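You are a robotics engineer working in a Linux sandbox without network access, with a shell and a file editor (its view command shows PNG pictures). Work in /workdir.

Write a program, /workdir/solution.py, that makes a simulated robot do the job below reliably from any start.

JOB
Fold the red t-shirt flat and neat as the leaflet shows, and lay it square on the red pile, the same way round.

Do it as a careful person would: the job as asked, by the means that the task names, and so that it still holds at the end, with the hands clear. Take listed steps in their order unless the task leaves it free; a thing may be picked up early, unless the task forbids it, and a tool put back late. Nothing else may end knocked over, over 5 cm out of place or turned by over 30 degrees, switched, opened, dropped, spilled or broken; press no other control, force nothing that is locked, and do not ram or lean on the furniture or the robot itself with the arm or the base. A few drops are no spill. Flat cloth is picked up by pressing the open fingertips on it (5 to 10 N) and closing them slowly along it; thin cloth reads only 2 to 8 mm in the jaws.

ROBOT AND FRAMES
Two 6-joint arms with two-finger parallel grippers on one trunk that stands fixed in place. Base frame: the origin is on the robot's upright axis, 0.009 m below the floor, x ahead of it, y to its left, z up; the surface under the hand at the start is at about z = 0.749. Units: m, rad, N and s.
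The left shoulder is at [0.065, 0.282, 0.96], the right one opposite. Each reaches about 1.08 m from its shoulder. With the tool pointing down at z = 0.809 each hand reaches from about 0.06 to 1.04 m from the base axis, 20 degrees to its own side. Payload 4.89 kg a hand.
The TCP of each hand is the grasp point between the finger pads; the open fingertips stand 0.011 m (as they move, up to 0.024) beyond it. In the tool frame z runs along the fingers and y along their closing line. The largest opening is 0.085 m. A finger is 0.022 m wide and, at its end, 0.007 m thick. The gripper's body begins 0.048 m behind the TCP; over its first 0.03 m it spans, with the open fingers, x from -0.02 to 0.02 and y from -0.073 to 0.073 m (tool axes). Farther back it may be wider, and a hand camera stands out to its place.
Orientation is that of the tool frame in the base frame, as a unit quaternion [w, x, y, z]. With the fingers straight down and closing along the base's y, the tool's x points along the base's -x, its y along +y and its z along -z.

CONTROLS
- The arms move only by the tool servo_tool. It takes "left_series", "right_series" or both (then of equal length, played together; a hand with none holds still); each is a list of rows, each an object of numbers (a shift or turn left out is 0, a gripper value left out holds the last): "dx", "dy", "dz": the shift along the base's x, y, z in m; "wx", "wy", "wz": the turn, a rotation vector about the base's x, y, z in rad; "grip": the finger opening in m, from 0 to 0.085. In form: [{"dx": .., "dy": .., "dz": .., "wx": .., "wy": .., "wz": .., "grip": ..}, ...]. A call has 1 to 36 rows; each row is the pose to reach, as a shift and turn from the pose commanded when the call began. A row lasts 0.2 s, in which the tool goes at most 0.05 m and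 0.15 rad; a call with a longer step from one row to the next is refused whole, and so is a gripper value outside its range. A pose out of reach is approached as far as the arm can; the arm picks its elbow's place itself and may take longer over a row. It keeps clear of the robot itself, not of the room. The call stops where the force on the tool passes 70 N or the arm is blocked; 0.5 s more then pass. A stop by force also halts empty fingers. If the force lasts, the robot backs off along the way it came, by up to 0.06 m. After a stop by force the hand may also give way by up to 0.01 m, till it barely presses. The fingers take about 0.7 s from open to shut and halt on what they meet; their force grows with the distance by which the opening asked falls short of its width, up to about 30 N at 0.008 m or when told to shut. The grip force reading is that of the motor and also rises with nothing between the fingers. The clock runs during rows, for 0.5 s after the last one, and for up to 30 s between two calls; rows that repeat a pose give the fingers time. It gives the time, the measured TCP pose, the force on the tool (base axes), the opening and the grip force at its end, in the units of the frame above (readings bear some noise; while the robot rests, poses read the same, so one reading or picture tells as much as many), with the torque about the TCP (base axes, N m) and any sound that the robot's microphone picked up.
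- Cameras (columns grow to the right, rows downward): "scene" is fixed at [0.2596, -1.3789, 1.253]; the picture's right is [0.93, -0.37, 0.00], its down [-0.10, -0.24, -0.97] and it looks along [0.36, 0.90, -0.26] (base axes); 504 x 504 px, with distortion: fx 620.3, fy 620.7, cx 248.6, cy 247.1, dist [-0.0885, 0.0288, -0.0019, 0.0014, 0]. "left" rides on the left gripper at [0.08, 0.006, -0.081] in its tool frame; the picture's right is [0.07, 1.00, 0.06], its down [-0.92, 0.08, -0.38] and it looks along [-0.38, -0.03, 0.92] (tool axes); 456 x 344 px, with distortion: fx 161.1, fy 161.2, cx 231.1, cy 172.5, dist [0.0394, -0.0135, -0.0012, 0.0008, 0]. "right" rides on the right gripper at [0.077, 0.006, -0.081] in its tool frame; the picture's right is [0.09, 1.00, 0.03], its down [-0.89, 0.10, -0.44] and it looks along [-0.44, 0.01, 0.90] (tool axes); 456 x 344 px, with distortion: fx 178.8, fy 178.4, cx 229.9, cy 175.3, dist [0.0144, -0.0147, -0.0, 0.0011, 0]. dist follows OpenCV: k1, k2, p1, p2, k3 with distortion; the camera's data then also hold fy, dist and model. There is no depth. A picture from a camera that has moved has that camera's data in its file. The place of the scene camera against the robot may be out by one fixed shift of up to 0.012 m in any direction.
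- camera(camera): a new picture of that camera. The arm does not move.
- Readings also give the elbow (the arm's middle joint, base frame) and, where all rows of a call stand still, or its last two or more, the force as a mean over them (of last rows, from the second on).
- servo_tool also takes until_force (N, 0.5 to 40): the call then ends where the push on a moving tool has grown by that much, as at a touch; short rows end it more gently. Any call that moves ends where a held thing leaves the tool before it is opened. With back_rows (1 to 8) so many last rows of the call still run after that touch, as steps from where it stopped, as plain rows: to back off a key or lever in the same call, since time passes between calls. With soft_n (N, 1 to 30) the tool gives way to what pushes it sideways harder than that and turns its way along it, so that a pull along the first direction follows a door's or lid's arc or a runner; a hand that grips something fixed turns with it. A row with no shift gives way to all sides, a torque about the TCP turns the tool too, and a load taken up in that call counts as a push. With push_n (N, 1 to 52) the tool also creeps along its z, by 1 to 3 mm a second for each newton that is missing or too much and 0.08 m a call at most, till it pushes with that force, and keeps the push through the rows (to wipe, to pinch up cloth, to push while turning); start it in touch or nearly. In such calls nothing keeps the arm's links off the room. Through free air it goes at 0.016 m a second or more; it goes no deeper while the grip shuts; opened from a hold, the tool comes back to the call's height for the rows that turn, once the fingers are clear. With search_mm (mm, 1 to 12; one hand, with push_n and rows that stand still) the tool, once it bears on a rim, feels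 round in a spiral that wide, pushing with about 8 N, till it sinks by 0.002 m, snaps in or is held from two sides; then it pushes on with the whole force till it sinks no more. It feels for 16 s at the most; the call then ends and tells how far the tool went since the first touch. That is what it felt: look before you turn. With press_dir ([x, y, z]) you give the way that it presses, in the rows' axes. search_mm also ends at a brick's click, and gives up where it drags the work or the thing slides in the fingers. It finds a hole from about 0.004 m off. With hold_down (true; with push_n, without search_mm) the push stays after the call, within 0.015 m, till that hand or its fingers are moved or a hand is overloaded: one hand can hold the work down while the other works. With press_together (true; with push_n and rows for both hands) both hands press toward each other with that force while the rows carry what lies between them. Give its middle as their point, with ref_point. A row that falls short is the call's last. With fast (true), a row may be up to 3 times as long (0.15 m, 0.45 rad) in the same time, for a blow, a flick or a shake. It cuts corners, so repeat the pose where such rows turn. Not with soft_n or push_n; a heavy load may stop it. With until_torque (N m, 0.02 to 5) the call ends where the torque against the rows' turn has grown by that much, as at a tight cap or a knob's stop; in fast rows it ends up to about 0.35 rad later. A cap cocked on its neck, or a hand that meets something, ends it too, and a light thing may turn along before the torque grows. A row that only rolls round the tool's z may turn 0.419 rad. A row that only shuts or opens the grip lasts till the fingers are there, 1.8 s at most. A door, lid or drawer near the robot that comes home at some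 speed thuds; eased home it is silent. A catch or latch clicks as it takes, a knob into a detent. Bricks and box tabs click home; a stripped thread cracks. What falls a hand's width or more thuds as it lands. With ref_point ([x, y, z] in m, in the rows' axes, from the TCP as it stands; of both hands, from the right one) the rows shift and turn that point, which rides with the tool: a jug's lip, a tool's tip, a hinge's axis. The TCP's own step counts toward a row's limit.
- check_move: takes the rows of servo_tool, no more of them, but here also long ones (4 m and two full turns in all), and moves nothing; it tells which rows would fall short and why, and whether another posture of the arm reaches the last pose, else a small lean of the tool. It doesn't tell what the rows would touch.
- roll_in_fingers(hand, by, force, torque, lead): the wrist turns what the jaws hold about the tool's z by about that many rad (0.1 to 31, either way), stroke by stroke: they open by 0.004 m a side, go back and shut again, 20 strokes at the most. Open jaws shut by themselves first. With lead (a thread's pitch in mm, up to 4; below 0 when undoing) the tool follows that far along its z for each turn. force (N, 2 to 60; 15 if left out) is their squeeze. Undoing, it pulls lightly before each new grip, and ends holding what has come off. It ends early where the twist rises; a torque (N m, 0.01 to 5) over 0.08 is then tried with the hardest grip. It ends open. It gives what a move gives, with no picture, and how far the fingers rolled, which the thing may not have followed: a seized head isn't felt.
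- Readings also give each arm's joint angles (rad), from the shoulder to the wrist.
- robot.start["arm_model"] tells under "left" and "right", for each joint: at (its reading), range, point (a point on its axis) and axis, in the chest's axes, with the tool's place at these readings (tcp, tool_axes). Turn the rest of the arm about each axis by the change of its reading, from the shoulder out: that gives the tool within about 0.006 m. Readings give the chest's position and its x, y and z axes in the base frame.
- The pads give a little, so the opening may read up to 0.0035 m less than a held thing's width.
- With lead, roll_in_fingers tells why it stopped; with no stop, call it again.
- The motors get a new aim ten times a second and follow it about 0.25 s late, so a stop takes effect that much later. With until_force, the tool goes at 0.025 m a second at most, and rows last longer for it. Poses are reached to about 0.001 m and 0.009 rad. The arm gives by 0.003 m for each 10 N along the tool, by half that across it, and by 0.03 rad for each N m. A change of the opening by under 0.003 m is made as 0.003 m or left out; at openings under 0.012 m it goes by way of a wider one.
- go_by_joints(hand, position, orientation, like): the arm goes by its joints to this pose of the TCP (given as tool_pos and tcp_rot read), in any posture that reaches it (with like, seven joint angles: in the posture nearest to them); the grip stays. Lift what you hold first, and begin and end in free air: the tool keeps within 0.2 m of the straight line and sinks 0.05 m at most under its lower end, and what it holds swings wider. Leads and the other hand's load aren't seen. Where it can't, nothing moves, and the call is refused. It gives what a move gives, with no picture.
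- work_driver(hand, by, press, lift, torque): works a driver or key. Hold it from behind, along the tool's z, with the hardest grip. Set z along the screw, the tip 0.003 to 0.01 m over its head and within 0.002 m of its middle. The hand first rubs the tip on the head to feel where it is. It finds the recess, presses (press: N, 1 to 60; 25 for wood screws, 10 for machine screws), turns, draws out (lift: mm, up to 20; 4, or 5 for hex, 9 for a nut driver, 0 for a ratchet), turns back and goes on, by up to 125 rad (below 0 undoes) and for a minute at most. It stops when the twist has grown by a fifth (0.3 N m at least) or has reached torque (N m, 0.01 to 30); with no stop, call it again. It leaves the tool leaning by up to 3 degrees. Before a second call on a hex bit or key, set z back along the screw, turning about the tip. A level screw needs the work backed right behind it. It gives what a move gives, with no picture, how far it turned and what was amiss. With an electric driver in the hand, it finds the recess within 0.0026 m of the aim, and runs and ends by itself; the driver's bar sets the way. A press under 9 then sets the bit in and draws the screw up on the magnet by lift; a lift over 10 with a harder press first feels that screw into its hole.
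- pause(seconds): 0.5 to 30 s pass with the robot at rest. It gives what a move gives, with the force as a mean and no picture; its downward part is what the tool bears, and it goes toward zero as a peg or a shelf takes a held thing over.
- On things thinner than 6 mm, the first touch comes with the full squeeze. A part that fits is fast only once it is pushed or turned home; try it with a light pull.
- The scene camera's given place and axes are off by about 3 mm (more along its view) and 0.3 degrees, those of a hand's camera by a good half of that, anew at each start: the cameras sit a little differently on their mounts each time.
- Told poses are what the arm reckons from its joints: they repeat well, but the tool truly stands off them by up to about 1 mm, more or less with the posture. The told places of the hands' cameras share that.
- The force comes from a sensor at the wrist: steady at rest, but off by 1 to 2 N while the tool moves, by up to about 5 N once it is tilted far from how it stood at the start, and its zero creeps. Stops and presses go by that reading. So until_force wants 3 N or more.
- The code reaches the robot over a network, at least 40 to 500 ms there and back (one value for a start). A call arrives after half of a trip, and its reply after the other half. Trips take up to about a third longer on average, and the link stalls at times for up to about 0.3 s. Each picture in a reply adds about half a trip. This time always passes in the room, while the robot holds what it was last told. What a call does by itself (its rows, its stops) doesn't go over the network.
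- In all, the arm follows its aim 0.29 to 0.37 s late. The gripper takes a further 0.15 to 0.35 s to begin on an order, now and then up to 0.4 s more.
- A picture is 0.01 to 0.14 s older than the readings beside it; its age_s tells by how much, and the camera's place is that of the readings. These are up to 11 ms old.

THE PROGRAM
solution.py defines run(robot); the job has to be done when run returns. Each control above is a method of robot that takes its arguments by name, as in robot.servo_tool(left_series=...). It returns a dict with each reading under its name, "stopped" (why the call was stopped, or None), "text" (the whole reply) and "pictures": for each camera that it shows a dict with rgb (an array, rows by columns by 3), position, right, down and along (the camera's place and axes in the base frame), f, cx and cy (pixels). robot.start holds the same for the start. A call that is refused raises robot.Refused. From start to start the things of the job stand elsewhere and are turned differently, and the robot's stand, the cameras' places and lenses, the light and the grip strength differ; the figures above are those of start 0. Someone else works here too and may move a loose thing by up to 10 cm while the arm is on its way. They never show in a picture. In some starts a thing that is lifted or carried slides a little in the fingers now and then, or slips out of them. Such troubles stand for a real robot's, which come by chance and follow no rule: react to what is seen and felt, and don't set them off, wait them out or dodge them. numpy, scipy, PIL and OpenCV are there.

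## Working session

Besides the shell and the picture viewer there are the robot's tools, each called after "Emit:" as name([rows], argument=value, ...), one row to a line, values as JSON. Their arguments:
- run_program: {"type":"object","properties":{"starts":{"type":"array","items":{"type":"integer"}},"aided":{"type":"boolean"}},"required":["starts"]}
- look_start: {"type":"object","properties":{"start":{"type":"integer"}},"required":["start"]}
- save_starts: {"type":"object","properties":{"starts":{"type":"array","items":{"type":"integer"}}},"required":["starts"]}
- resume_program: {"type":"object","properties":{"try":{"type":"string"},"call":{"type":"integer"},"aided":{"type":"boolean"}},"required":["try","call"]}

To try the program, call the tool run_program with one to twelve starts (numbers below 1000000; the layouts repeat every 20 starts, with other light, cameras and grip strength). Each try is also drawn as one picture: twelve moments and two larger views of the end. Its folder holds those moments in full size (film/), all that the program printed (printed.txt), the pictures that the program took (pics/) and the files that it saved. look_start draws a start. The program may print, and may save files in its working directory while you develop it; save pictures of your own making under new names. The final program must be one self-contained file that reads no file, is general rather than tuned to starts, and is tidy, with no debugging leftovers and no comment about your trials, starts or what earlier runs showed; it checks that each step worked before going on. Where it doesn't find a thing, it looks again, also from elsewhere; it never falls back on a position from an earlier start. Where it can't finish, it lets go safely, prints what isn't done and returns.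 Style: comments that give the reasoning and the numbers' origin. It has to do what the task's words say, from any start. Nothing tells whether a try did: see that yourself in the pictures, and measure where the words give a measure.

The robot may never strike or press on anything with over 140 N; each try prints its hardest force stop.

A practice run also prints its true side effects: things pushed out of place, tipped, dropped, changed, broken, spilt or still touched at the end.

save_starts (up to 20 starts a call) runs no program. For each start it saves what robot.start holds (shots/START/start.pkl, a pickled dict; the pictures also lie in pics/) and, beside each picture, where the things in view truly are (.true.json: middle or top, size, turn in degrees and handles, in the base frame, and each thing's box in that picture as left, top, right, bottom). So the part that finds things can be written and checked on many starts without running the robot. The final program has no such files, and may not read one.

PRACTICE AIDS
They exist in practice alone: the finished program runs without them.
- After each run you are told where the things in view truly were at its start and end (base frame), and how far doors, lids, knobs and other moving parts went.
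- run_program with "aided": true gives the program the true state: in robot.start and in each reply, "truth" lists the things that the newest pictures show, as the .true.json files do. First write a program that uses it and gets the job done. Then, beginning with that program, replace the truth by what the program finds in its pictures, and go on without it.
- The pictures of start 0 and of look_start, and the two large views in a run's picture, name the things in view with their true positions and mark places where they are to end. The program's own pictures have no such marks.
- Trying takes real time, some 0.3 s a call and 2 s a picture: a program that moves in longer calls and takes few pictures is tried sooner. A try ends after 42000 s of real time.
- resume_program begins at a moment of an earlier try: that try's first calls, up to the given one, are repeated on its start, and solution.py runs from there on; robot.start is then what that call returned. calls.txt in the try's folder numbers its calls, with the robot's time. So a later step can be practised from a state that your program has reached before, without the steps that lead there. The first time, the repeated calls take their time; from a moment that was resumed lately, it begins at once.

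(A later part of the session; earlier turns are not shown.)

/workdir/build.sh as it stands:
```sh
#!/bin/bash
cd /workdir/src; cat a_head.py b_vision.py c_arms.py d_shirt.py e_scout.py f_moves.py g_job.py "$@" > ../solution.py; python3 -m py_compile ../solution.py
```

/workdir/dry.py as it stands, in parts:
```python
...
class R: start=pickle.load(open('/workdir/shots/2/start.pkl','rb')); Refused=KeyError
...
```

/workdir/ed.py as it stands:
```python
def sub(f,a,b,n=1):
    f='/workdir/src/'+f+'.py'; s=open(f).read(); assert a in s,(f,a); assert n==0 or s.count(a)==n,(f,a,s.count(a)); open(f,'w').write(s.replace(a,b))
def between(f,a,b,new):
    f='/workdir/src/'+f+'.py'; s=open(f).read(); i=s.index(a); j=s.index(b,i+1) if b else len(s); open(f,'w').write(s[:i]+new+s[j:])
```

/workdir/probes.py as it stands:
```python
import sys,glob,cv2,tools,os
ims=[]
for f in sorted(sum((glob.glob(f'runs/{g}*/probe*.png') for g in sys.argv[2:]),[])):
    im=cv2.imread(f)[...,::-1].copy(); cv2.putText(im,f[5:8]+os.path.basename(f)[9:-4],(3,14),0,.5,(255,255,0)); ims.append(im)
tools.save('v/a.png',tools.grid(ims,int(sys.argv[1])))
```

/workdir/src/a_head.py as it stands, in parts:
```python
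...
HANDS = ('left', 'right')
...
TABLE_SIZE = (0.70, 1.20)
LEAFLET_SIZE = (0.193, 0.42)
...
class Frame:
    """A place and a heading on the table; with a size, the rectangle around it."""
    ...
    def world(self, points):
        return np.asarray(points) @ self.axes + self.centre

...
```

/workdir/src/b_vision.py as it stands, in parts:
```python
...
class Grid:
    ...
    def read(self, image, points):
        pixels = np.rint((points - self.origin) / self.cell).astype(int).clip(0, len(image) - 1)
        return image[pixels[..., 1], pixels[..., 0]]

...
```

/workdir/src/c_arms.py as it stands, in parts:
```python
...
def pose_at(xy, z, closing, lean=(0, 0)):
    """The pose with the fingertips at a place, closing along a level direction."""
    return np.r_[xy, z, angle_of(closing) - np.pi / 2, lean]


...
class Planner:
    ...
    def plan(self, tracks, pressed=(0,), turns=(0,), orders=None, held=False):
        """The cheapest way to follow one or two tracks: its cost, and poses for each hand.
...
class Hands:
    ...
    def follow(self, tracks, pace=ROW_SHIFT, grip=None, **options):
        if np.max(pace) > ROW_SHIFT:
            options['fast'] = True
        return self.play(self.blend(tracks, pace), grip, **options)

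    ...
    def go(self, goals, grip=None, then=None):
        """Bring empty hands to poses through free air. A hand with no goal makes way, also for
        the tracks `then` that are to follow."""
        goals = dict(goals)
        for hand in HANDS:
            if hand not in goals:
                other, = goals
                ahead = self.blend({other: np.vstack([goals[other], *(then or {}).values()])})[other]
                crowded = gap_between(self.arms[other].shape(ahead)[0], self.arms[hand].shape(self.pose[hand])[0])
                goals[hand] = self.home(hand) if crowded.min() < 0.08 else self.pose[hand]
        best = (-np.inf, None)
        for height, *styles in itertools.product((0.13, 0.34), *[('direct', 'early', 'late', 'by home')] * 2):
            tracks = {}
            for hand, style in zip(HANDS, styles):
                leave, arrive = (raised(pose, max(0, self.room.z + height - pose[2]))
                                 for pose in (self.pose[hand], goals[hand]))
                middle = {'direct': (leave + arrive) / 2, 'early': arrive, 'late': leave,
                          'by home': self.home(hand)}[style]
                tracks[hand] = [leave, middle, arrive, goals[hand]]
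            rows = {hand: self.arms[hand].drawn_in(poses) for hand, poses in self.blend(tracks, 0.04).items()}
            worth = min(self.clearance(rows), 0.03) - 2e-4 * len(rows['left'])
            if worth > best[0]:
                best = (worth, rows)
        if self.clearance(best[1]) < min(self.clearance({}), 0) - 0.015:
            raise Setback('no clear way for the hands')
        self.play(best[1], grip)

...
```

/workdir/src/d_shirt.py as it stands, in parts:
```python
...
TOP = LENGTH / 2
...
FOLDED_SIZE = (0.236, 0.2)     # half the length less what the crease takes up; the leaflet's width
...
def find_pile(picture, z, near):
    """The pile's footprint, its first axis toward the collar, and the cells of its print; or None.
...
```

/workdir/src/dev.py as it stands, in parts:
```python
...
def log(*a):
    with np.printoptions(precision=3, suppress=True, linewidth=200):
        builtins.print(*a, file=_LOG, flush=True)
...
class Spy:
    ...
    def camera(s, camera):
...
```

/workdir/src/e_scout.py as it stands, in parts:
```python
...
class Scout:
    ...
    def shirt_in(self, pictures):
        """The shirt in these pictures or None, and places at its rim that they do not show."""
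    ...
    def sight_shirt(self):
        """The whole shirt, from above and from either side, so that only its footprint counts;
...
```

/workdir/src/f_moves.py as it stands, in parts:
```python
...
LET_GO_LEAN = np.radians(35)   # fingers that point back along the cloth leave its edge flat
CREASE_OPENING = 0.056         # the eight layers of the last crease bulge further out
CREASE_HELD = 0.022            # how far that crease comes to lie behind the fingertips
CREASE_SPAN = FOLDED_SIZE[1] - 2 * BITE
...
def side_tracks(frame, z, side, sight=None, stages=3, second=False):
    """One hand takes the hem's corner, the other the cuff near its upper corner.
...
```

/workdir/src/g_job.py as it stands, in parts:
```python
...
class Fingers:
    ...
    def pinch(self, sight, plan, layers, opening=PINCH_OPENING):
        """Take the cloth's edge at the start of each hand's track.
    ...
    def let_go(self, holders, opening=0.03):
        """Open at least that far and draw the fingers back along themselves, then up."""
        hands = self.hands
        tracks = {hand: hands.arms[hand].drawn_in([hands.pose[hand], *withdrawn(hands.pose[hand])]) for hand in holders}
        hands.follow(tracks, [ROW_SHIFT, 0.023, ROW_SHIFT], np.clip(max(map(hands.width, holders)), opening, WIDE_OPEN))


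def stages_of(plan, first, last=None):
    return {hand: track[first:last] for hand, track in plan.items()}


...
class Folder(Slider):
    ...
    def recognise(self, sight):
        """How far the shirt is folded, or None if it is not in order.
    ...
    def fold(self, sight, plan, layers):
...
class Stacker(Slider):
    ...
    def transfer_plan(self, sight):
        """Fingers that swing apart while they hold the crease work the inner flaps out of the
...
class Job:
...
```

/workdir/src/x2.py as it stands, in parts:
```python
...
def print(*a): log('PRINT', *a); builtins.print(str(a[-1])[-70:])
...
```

```bash
cd /workdir && python3 - <<'EOF'
exec(open('/workdir/ed.py').read())
sub('c_arms','''        for height, *styles in itertools.product((0.13, 0.34), *[('direct', 'early', 'late', 'by home')] * 2):
            tracks = {}
            for hand, style in zip(HANDS, styles):''','''        ways = itertools.product((0.13, 0.34), ('direct', 'early', 'late', 'by home'))
        for pair in itertools.product(ways, repeat=2):
            tracks = {}
            for hand, (height, style) in zip(HANDS, pair):''')
EOF
cat > src/x6.py <<'EOF'

import glob
_q = open('/workdir/queue.txt').read().split('\n')
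V = eval('dict(' + _q[0] + ')')
if 'DRY' not in os.environ: open('/workdir/queue.txt', 'w').write('\n'.join(_q[1:]))
PILE = None
exec(open('/workdir/cfg.py').read())
def load_job(robot):
    job = Job(Spy(robot)); R = pickle.load(open(f'/workdir/{SRC}/room.pkl', 'rb')); r = job.room
    r.z = R['z']; r.table = Frame(*R['table'], TABLE_SIZE); r.leaflet = Frame(*R['leaflet'], LEAFLET_SIZE); r.pile = Frame(*((PILE[:2], np.radians(PILE[2])) if PILE else R['pile']), (.228, .208)); r.pile_height = R['pile_height']
    job.scout.shirt_at = np.array(FRAME[:2]); job.shirt.frame = Frame(FRAME[:2], np.radians(FRAME[2])); job.shirt.laid_by = 'hem'; job.shirt.hem_lays = 1
    P = lambda n: pickle.load(open(glob.glob(f'/workdir/{SRC}/pk/{n:03d}_*.pkl')[0], 'rb'))
    n = int([l for l in open(f'/workdir/{SRC}/log.txt') if l.startswith('pile')][0].split()[1])
    job.scout.pile_print = find_pile(P(n), r.z + r.pile_height - .005, R['pile'][0])[1]
    return job, job.scout.shirt_in([P(n) for n in PICS])[0]
def run(robot):
    robot.start['pictures'] = {h: robot.camera(camera=h)['pictures'][h] for h in HANDS}
    job, sight = load_job(robot); log('VARIANT', V)
    try: experiment(job, sight)
    except (Setback, GiveUp) as e:
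        log('SETBACK', e); print('SETBACK', e)
        for c in ('scene', *HANDS): job.hands.robot.camera(camera=c)
EOF
cp cfg.py cfg_toe.py; grep -m3 '^fit' runs/034_start419/log.txt; cat dry.py
cat > cfg.py <<'EOF'
SRC='runs/034_start419'; PICS=(51,53,55); FRAME=(0.854,-0.014,174)
def experiment(job, sight):
    F=job.folder; P=F.planner; z=job.room.z
    for n,side in enumerate((1,-1)):
        builtins.print(F.recognise(sight))
        tr=side_tracks(job.shirt.frame,z,side,sight,7,bool(n) and 'DRY' not in os.environ)
        plans=[P.plan([t],turns=(0,.4,-.4,.8,-.8)) for t in tr]; builtins.print([(round(c),list(p)) for c,p in plans])
        if 'DRY' in os.environ: continue
        for c,p in plans:
            if c<100: F.fold(sight,p,2); sight=job.scout.sight_shirt()
EOF
echo > queue.txt; ./build.sh dev.py x2.py x6.py; DRY=1 python3 dry.py ""
```

```text
fit [0.486 0.527] 0.015 [0.841 0.044] 173.0
fit [0.486 0.367] 0.073 [ 0.833 -0.029] 173.6
fit [0.486 0.367] 0.075 [0.85  0.117] 173.0
"""run the resume experiment's planning offline"""
import os,sys,pickle
os.makedirs('/workdir/mk/dry_start0',exist_ok=True); os.chdir('/workdir/mk/dry_start0')
exec(compile(open('/workdir/solution.py').read(),'/workdir/solution.py','exec'))
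np.set_printoptions(precision=3,suppress=True,linewidth=200); log=builtins.print
class R: start=pickle.load(open('/workdir/shots/2/start.pkl','rb')); Refused=KeyError
job,sight=load_job(R)
exec(sys.argv[1])
```

```bash
cd /workdir && DRY=1 python3 dry.py "experiment(job,sight); print(np.array(side_tracks(job.shirt.frame,job.room.z,-1,sight,3)),np.array(side_tracks(job.shirt.frame,job.room.z,1,sight,3))[:,0]); t=side_tracks(job.shirt.frame,job.room.z,-1,sight,7)[0]; print([job.folder.planner.choices('left',t,(0,),a)[2].min(-1).round() for a in (0,np.pi)])"; grep -A3 'fit \[0.486 0.527\]' runs/034_start4{02,10,13}/log.txt | grep 'fit \[0.486 0.527' | cut -c1-100; ls runs/034_start413/pk/*.sight
```

```text
fit [0.486 0.527] 0.015 [0.841 0.044] 173.0
fit [0.486 0.367] 0.074 [ 0.833 -0.03 ] 173.7
fit [0.486 0.367] 0.074 [0.85  0.117] 173.0
((), False)
[(8, ['right']), (0, ['left'])]
fit [0.486 0.527] 0.015 [0.841 0.044] 173.0
fit [0.486 0.367] 0.074 [ 0.833 -0.03 ] 173.7
fit [0.486 0.367] 0.074 [0.85  0.117] 173.0
((), False)
[(9, ['left']), (0, ['left'])]
PRINT [[[ 1.077  0.179  0.754 -3.289 -0.01  -0.069]
  [ 1.066  0.11   0.798 -3.289  0.045  0.302]
  [ 1.059  0.062  0.769 -3.289  0.089  0.604]]

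 [[ 0.735  0.267  0.754 -3.289 -0.01  -0.069]
  [ 0.72   0.161  0.825 -3.289  0.045  0.302]
  [ 0.707  0.077  0.769 -3.289  0.089  0.604]]] [[ 1.037 -0.141  0.754 -0.097  0.007  0.07 ]
 [ 0.695 -0.142  0.754 -0.097  0.007  0.07 ]]
54 -0.097  0.007  0.07 ]
 [ 0.695 -0.142  0.754 -0.097  0.007  0.07 ]]
PRINT [array([109., 106., 105., 104., 109., 109., 109.]), array([3., 0., 1., 1., 1., 1., 2.])]
, 105., 104., 109., 109., 109.]), array([3., 0., 1., 1., 1., 1., 2.])]
runs/034_start402/log.txt:fit [0.486 0.527] 0.019 [ 0.532 -0.002] 209.9
runs/034_start410/log.txt:fit [0.486 0.527] 0.014 [0.622 0.158] 205.3
runs/034_start413/log.txt:fit [0.486 0.527] 0.024 [0.557 0.043] 194.0
runs/034_start413/pk/024.sight
runs/034_start413/pk/040.sight
runs/034_start413/pk/055.sight
runs/034_start413/pk/069.sight
runs/034_start413/pk/083.sight
runs/034_start413/pk/098.sight
```

Emit:
resume_program(try="034_start419", call=55, aided=true)

```text
start 419: the program ran to its end; ended at 259 s after 54 calls; force stops 0; side effects: none; picture: runs/038_start419/film.png
truly, at the start (base frame, m): red t-shirt middle [0.982, 0.033, 0.779], its own corners (two of the hem, then the upper outer ends) [[0.923, 0.088, 0.751], [0.959, 0.013, 0.754], [0.932, -0.037, 0.751], [0.975, 0.138, 0.751]], the middle of its top edge [1.058, -0.035, 0.759], 18% lying open; folded red t-shirt middle [0.893, -0.518, 0.801], turned -76.0 degrees; folded red t-shirt middle [0.899, -0.523, 0.78], turned -75.0 degrees; folded red t-shirt middle [0.903, -0.513, 0.76], turned -78.0 degrees
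truly, at the end (base frame, m): red t-shirt middle [0.846, 0.046, 0.755], its own corners (two of the hem, then the upper outer ends) [[1.075, 0.048, 0.776], [1.062, -0.024, 0.773], [0.703, 0.018, 0.758], [0.73, 0.047, 0.782]], the middle of its top edge [0.696, 0.057, 0.672], 49% lying open
((), False)
[(8, ['right']), (0, ['left'])]
((1,), False)
[(10, ['left']), (0, ['left'])]
```

```bash
cd /workdir; python3 sights.py 5 0.34 0.002 'runs/034_start419/pk/055.sight' 'runs/035_start419/pk/*.sight' 'runs/034_start419/pk/0[68]*.sight' 'runs/034_start419/pk/1[457]*.sight'
```

```text
(no output)
```

View /workdir/v/a.png

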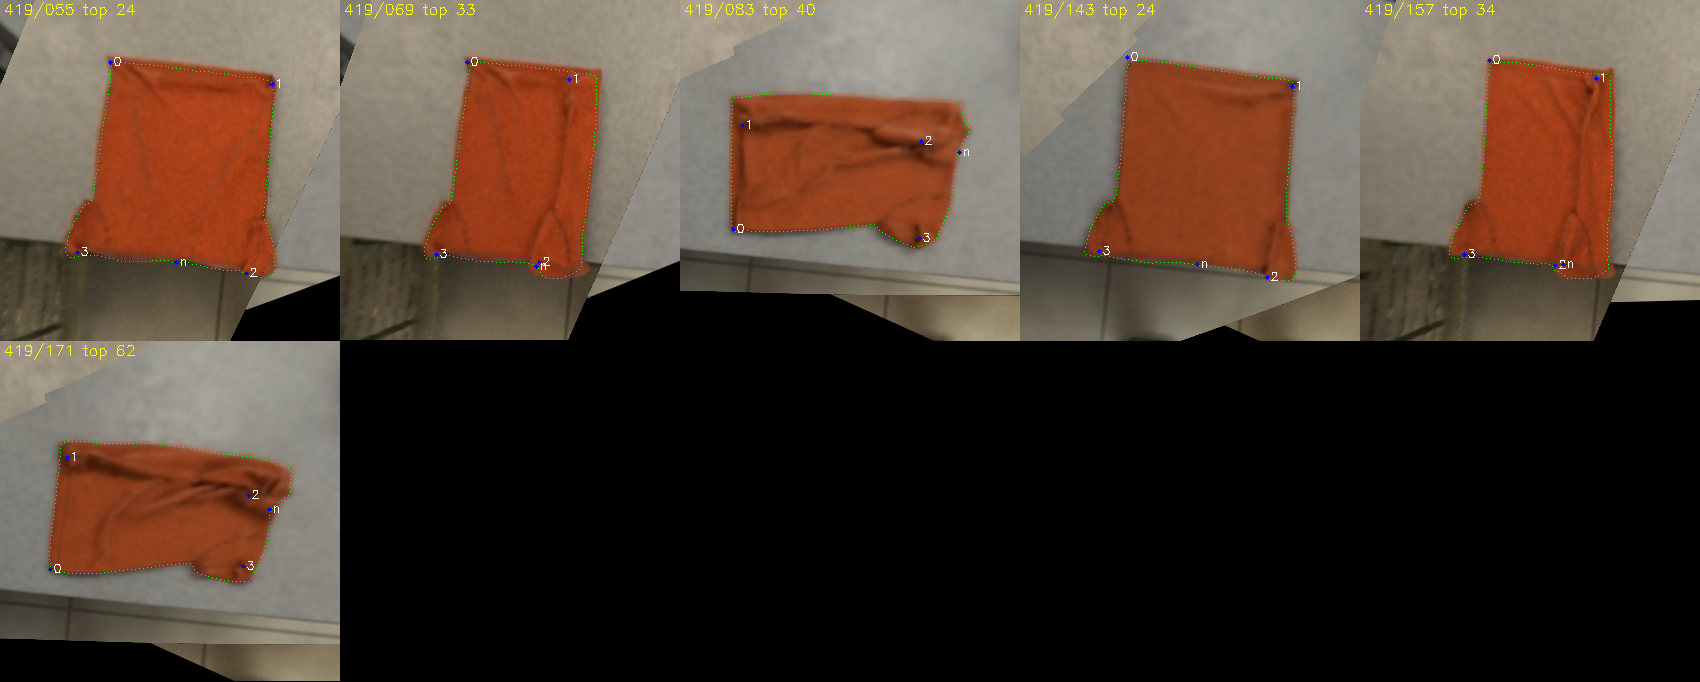

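```bash
cd /workdir && python3 sights.py 5 0.3 0.002 'runs/038_start419/pk/*.sight'; grep '^fit' runs/038_start419/log.txt
```

```text
fit [0.486 0.527] 0.015 [0.841 0.044] 173.0
fit [0.486 0.367] 0.074 [ 0.833 -0.03 ] 173.7
fit [0.486 0.367] 0.074 [0.85  0.117] 173.0
fit [0.486 0.367] 0.01 [0.846 0.042] 173.3
fit [0.486 0.367] 0.041 [0.854 0.115] 174.6
fit [0.486 0.207] 0.08 [0.847 0.044] 172.5
```

View /workdir/v/a.png

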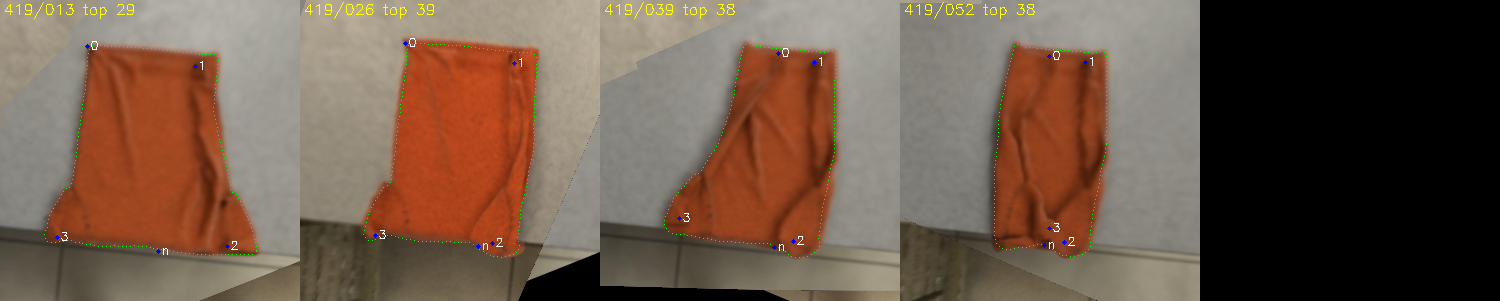

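```bash
cd /workdir && python3 hemc.py 'runs/034*' | cut -c1-200; python3 sights.py 5 0.16 0.001 $(for s in 400 401 402 406 410 411 412 413 416 417; do ls runs/034_start$s/pk/*.sight | tail -1; done)
```

```text
(no output)
```

View /workdir/v/a.png

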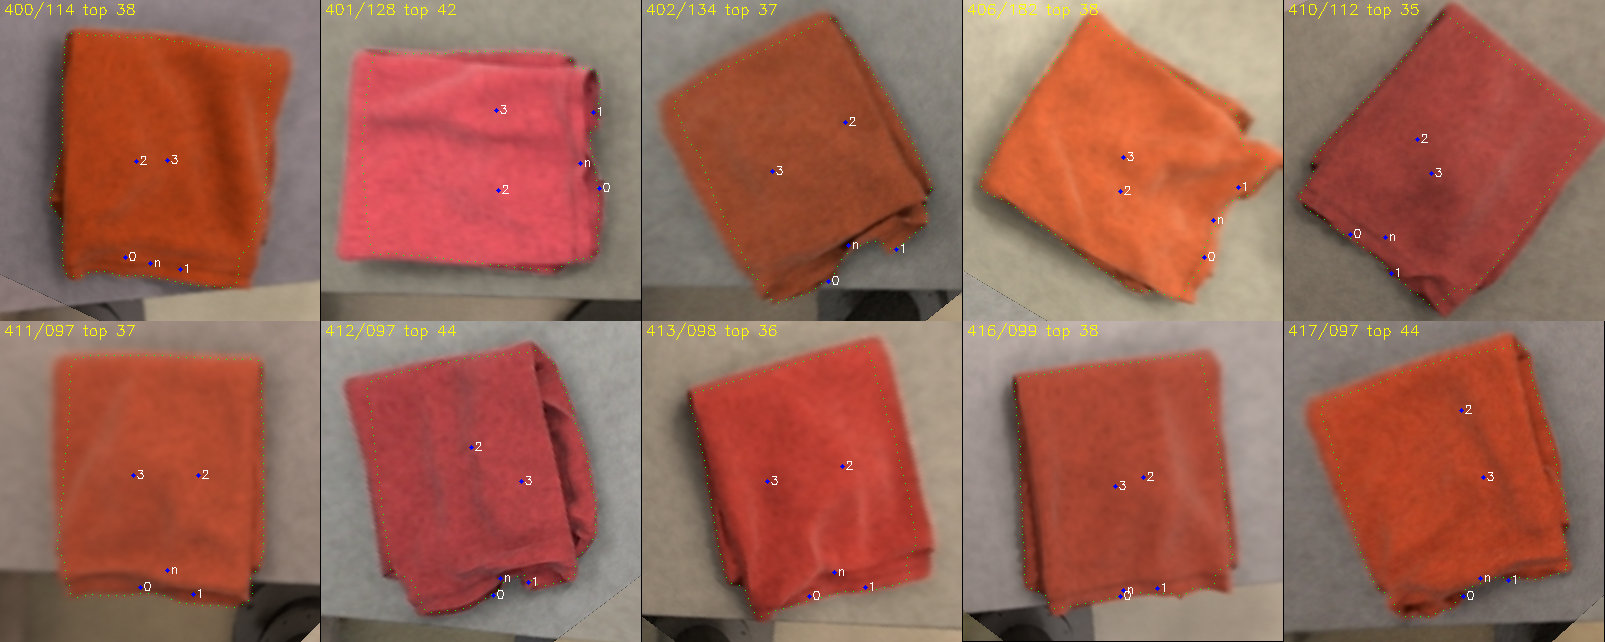

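```bash
cd /workdir && grep '^fit' runs/034_start416/log.txt | tail -1; grep '^pile' runs/034_start416/log.txt | tail -1 | cut -c1-80; python3 - <<'EOF'
s=open('/workdir/cfg_toe.py').read()
s=s[s.index('def probe'):s.index('def experiment')]
open('/workdir/cfg_lib.py','w').write(s)
EOF
cat > cfg.py <<'EOF'
SRC='runs/034_start416'; PICS=(95,97,99); FRAME=(0.64,0.0,186)
exec(open('/workdir/cfg_lib.py').read())
def pile_tracks(pile, z, span=CREASE_SPAN):
    hang = TOP - CREASE_HELD; d=V.get('drag',0)*.001
    stages = ((hang - 0.11, hang + 0.03, 0), (hang + 0.01+d, hang + 0.018, 0), (hang / 2 + 0.005+d*V.get('mid',1), hang / 2 + 0.014, 0.3),
              (0.025+d*V.get('late',1), 0.04, 0.85), (0, 0.02, 1))
    return [[pose_at(pile.world((CREASE_HELD - FOLDED_SIZE[0] / 2 + along, side * span / 2)), z + height,
                     -pile.axes[0], share * 0.5 * LET_GO_LEAN * pile.axes[0]) for along, height, share in stages]
            for side in (-1, 1)]
def experiment(job, sight):
    hands=job.hands; job.folder.recognise(sight); plan=job.stacker.transfer_plan(sight); builtins.print(V)
    if 'DRY' in os.environ: return
    job.scout.still_there=lambda *a:True
    job.fingers.pinch(sight, plan, 4, CREASE_OPENING); probe(job,'pinch')
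    hands.follow(stages_of(plan,1,3)); probe(job,'hang')
    hands.follow(stages_of(plan,3,8)); probe(job,'over')
    hands.follow(stages_of(plan,8,9),.035); probe(job,'half')
    hands.follow(stages_of(plan,9),[.035,.02]); probe(job,'down')
    job.fingers.let_go(plan); report(job)
EOF
printf 'drag=25,mid=1,late=.5\n' > queue.txt; ./build.sh dev.py x2.py x6.py; DRY=1 python3 dry.py "experiment(job,sight)"
```

```text
fit [0.235 0.207] 0.014 [0.579 0.056] 186.3
pile 101 [ 0.6   -0.508] 15.9 [0.226 0.205] 0.0605 [([0.599, -0.505, 0.795], 16.
fit [0.235 0.207] 0.014 [0.579 0.056] 186.4
toe 4.5 [[8, 23, 23, 23, 23, 23, 23, 23, 23, 23, 23], [28, 43, 54, 53, 43, 43, 43, 52, 49, 51, 56]]
{'drag': 25, 'mid': 1, 'late': 0.5}
```

Emit:
resume_program(try="034_start416", call=101, aided=true)

```text
start 416: the program ran to its end; ended at 327 s after 32 calls; force stops 0; side effects: none; picture: runs/039_start416/film.png
truly, at the start (base frame, m): red t-shirt middle [0.644, -0.017, 0.773], its own corners (two of the hem, then the upper outer ends) [[0.564, -0.006, 0.745], [0.636, -0.047, 0.748], [0.641, -0.104, 0.744], [0.579, 0.065, 0.744]], the middle of its top edge [0.745, -0.031, 0.753], 18% lying open; folded red t-shirt middle [0.599, -0.505, 0.795], turned -74.0 degrees; folded red t-shirt middle [0.606, -0.505, 0.774], turned -73.0 degrees; folded red t-shirt middle [0.61, -0.497, 0.754], turned -75.0 degrees
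truly, at the end (base frame, m): red t-shirt middle [0.592, -0.509, 0.82], its own corners (two of the hem, then the upper outer ends) [[0.682, -0.429, 0.812], [0.681, -0.537, 0.814], [0.617, -0.528, 0.811], [0.632, -0.485, 0.817]], the middle of its top edge [0.714, -0.472, 0.805], 28% lying open; folded red t-shirt middle [0.599, -0.505, 0.795], turned -74.0 degrees; folded red t-shirt middle [0.606, -0.505, 0.774], turned -73.0 degrees; folded red t-shirt middle [0.61, -0.497, 0.754], turned -75.0 degrees; shirt leaflet middle [0.901, -0.367, 0.876], turned -81.0 degrees
{'drag': 25, 'mid': 1, 'late': 0.5}
pinch [[-202,18,-8],[-199,-21,-6],[-88,-21,12],[-93,8,9],[-198,13,-9]]
hang [[3,25,-217],[5,-48,-203],[-6,-28,-114],[1,3,-130],[50,-1,-223]]
over [[-19,39,-222],[-12,-50,-204],[-17,-30,-116],[-14,9,-150],[27,-5,-227]]
half [[89,49,-152],[80,-53,-123],[12,-29,-113],[47,13,-118],[101,-4,-183]]
down [[195,56,-13],[165,-48,-11],[107,-23,-15],[132,15,-9],[215,6,-21]]
L [97,99,104,112,113,114] R [99,105,108,106,106,106] len [-124,124] own [[101,53],[70,-50],[11,-24],[37,13],[120,3]] top 40
```

```bash
cd /workdir; python3 probes.py 5 039
```

```text
(no output)
```

View /workdir/v/a.png

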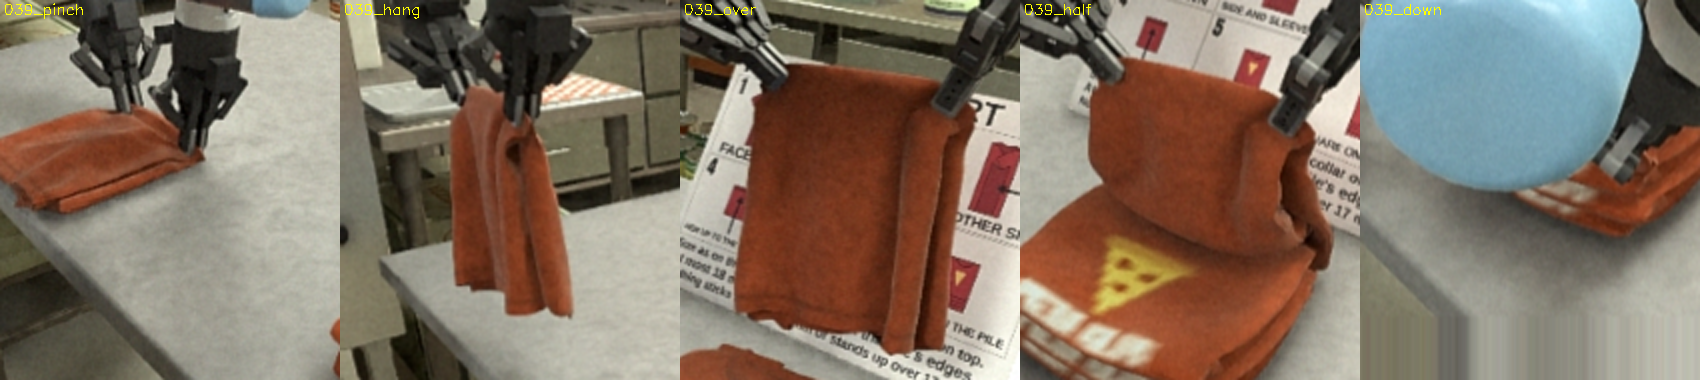

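```bash
cd /workdir && ls && wc -l src/* && cat build.sh && cat src/a_head* 
```

```text
__pycache__
build.sh
cal.py
cfg.py
cfg_lib.py
cfg_toe.py
chain.py
derive.py
dry.py
ed.py
edges.py
endnum.py
ends.py
endview.py
env.py
groups.pkl
hemc.py
lg.sh
mk
mkroom.py
mock.py
mockall.sh
mvs.py
off.py
pics
probes.py
prof.py
queue.txt
rooms.pkl
rooms_old.pkl
roomview.py
runs
sheet.py
shot.py
shots
sights.py
solution.py
src
src_bak1
src_bak2
src_bak3
src_bak4
stands.py
start0
t1.py
t2.py
t3.py
t4.py
t_col.py
t_far.py
t_feas.py
t_fit.py
t_p2.py
t_pile.py
t_rooms.py
t_see.py
t_steps.py
t_survey.py
t_tips.py
tools.py
truths.pkl
v
    84 src/a_head.py
   241 src/b_vision.py
    66 src/base0.py
   527 src/c_arms.py
   147 src/d_shirt.py
    46 src/dev.py
    11 src/e1.py
    11 src/e2.py
    81 src/e3.py
     8 src/e4.py
   165 src/e_scout.py
   138 src/f_moves.py
   666 src/g_job.py
    16 src/x1.py
    52 src/x2.py
    18 src/x3.py
    40 src/x4.py
    32 src/x5.py
    22 src/x6.py
    38 src/x7.py
  2409 total
#!/bin/bash
cd /workdir/src; cat a_head.py b_vision.py c_arms.py d_shirt.py e_scout.py f_moves.py g_job.py "$@" > ../solution.py; python3 -m py_compile ../solution.py
"""Fold the red t-shirt as the leaflet shows and lay it on the pile."""
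import contextlib
import functools
import itertools

import cv2
import numpy as np
from scipy import ndimage, optimize
from scipy.spatial import cKDTree
from scipy.spatial.transform import Rotation

HANDS = ('left', 'right')
SIDE = {'left': 1, 'right': -1}

# Sizes of the things, in m, as the cameras measure them.
TABLE_SIZE = (0.70, 1.20)
LEAFLET_SIZE = (0.193, 0.42)
LEAFLET_HEIGHT = 0.265
LEAFLET_LEAN = 0.135           # how far its top edge stands behind its foot
ROUGH_TABLE_Z = 0.745          # the task's figure; good to 15 mm, so it is then felt


class Setback(Exception):
    """A step did not work, but looking again and going on may mend it."""


class GiveUp(Exception):
    """The job cannot be finished."""


# ---------------------------------------------------------------- plane geometry

def unit(v):
    return np.asarray(v, float) / np.linalg.norm(v)


def dot(a, b):
    return np.einsum('...i,...i', a, b)


def heading(angle):
    return np.array([np.cos(angle), np.sin(angle)])


def angle_of(v):
    return np.arctan2(v[1], v[0])


def wrap(angle):
    return (angle + np.pi) % (2 * np.pi) - np.pi


def left_of(v):
    return np.array([-v[1], v[0]])


class Frame:
    """A place and a heading on the table; with a size, the rectangle around it."""

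    def __init__(self, centre, angle, size=(0, 0)):
        self.centre = np.array(centre, float)
        self.angle = float(angle)
        self.size = np.array(size, float)
        self.axes = np.array([heading(angle), left_of(heading(angle))])

    def coordinates(self, points):
        points = np.asarray(points)
        x, y = points[..., 0] - self.centre[0], points[..., 1] - self.centre[1]
        return [x * axis[0] + y * axis[1] for axis in self.axes]

    def local(self, points):
        return np.stack(self.coordinates(points), -1)

    def world(self, points):
        return np.asarray(points) @ self.axes + self.centre

    def outside(self, points):
        """Distance of points from the rectangle, below zero within it."""
        x, y = (np.abs(part) - size / 2 for part, size in zip(self.coordinates(points), self.size))
        return np.where((x > 0) & (y > 0), np.sqrt(x * x + y * y), np.maximum(x, y))

    def corners(self):
        return self.world(self.size / 2 * [[1, 1], [-1, 1], [-1, -1], [1, -1]])
```

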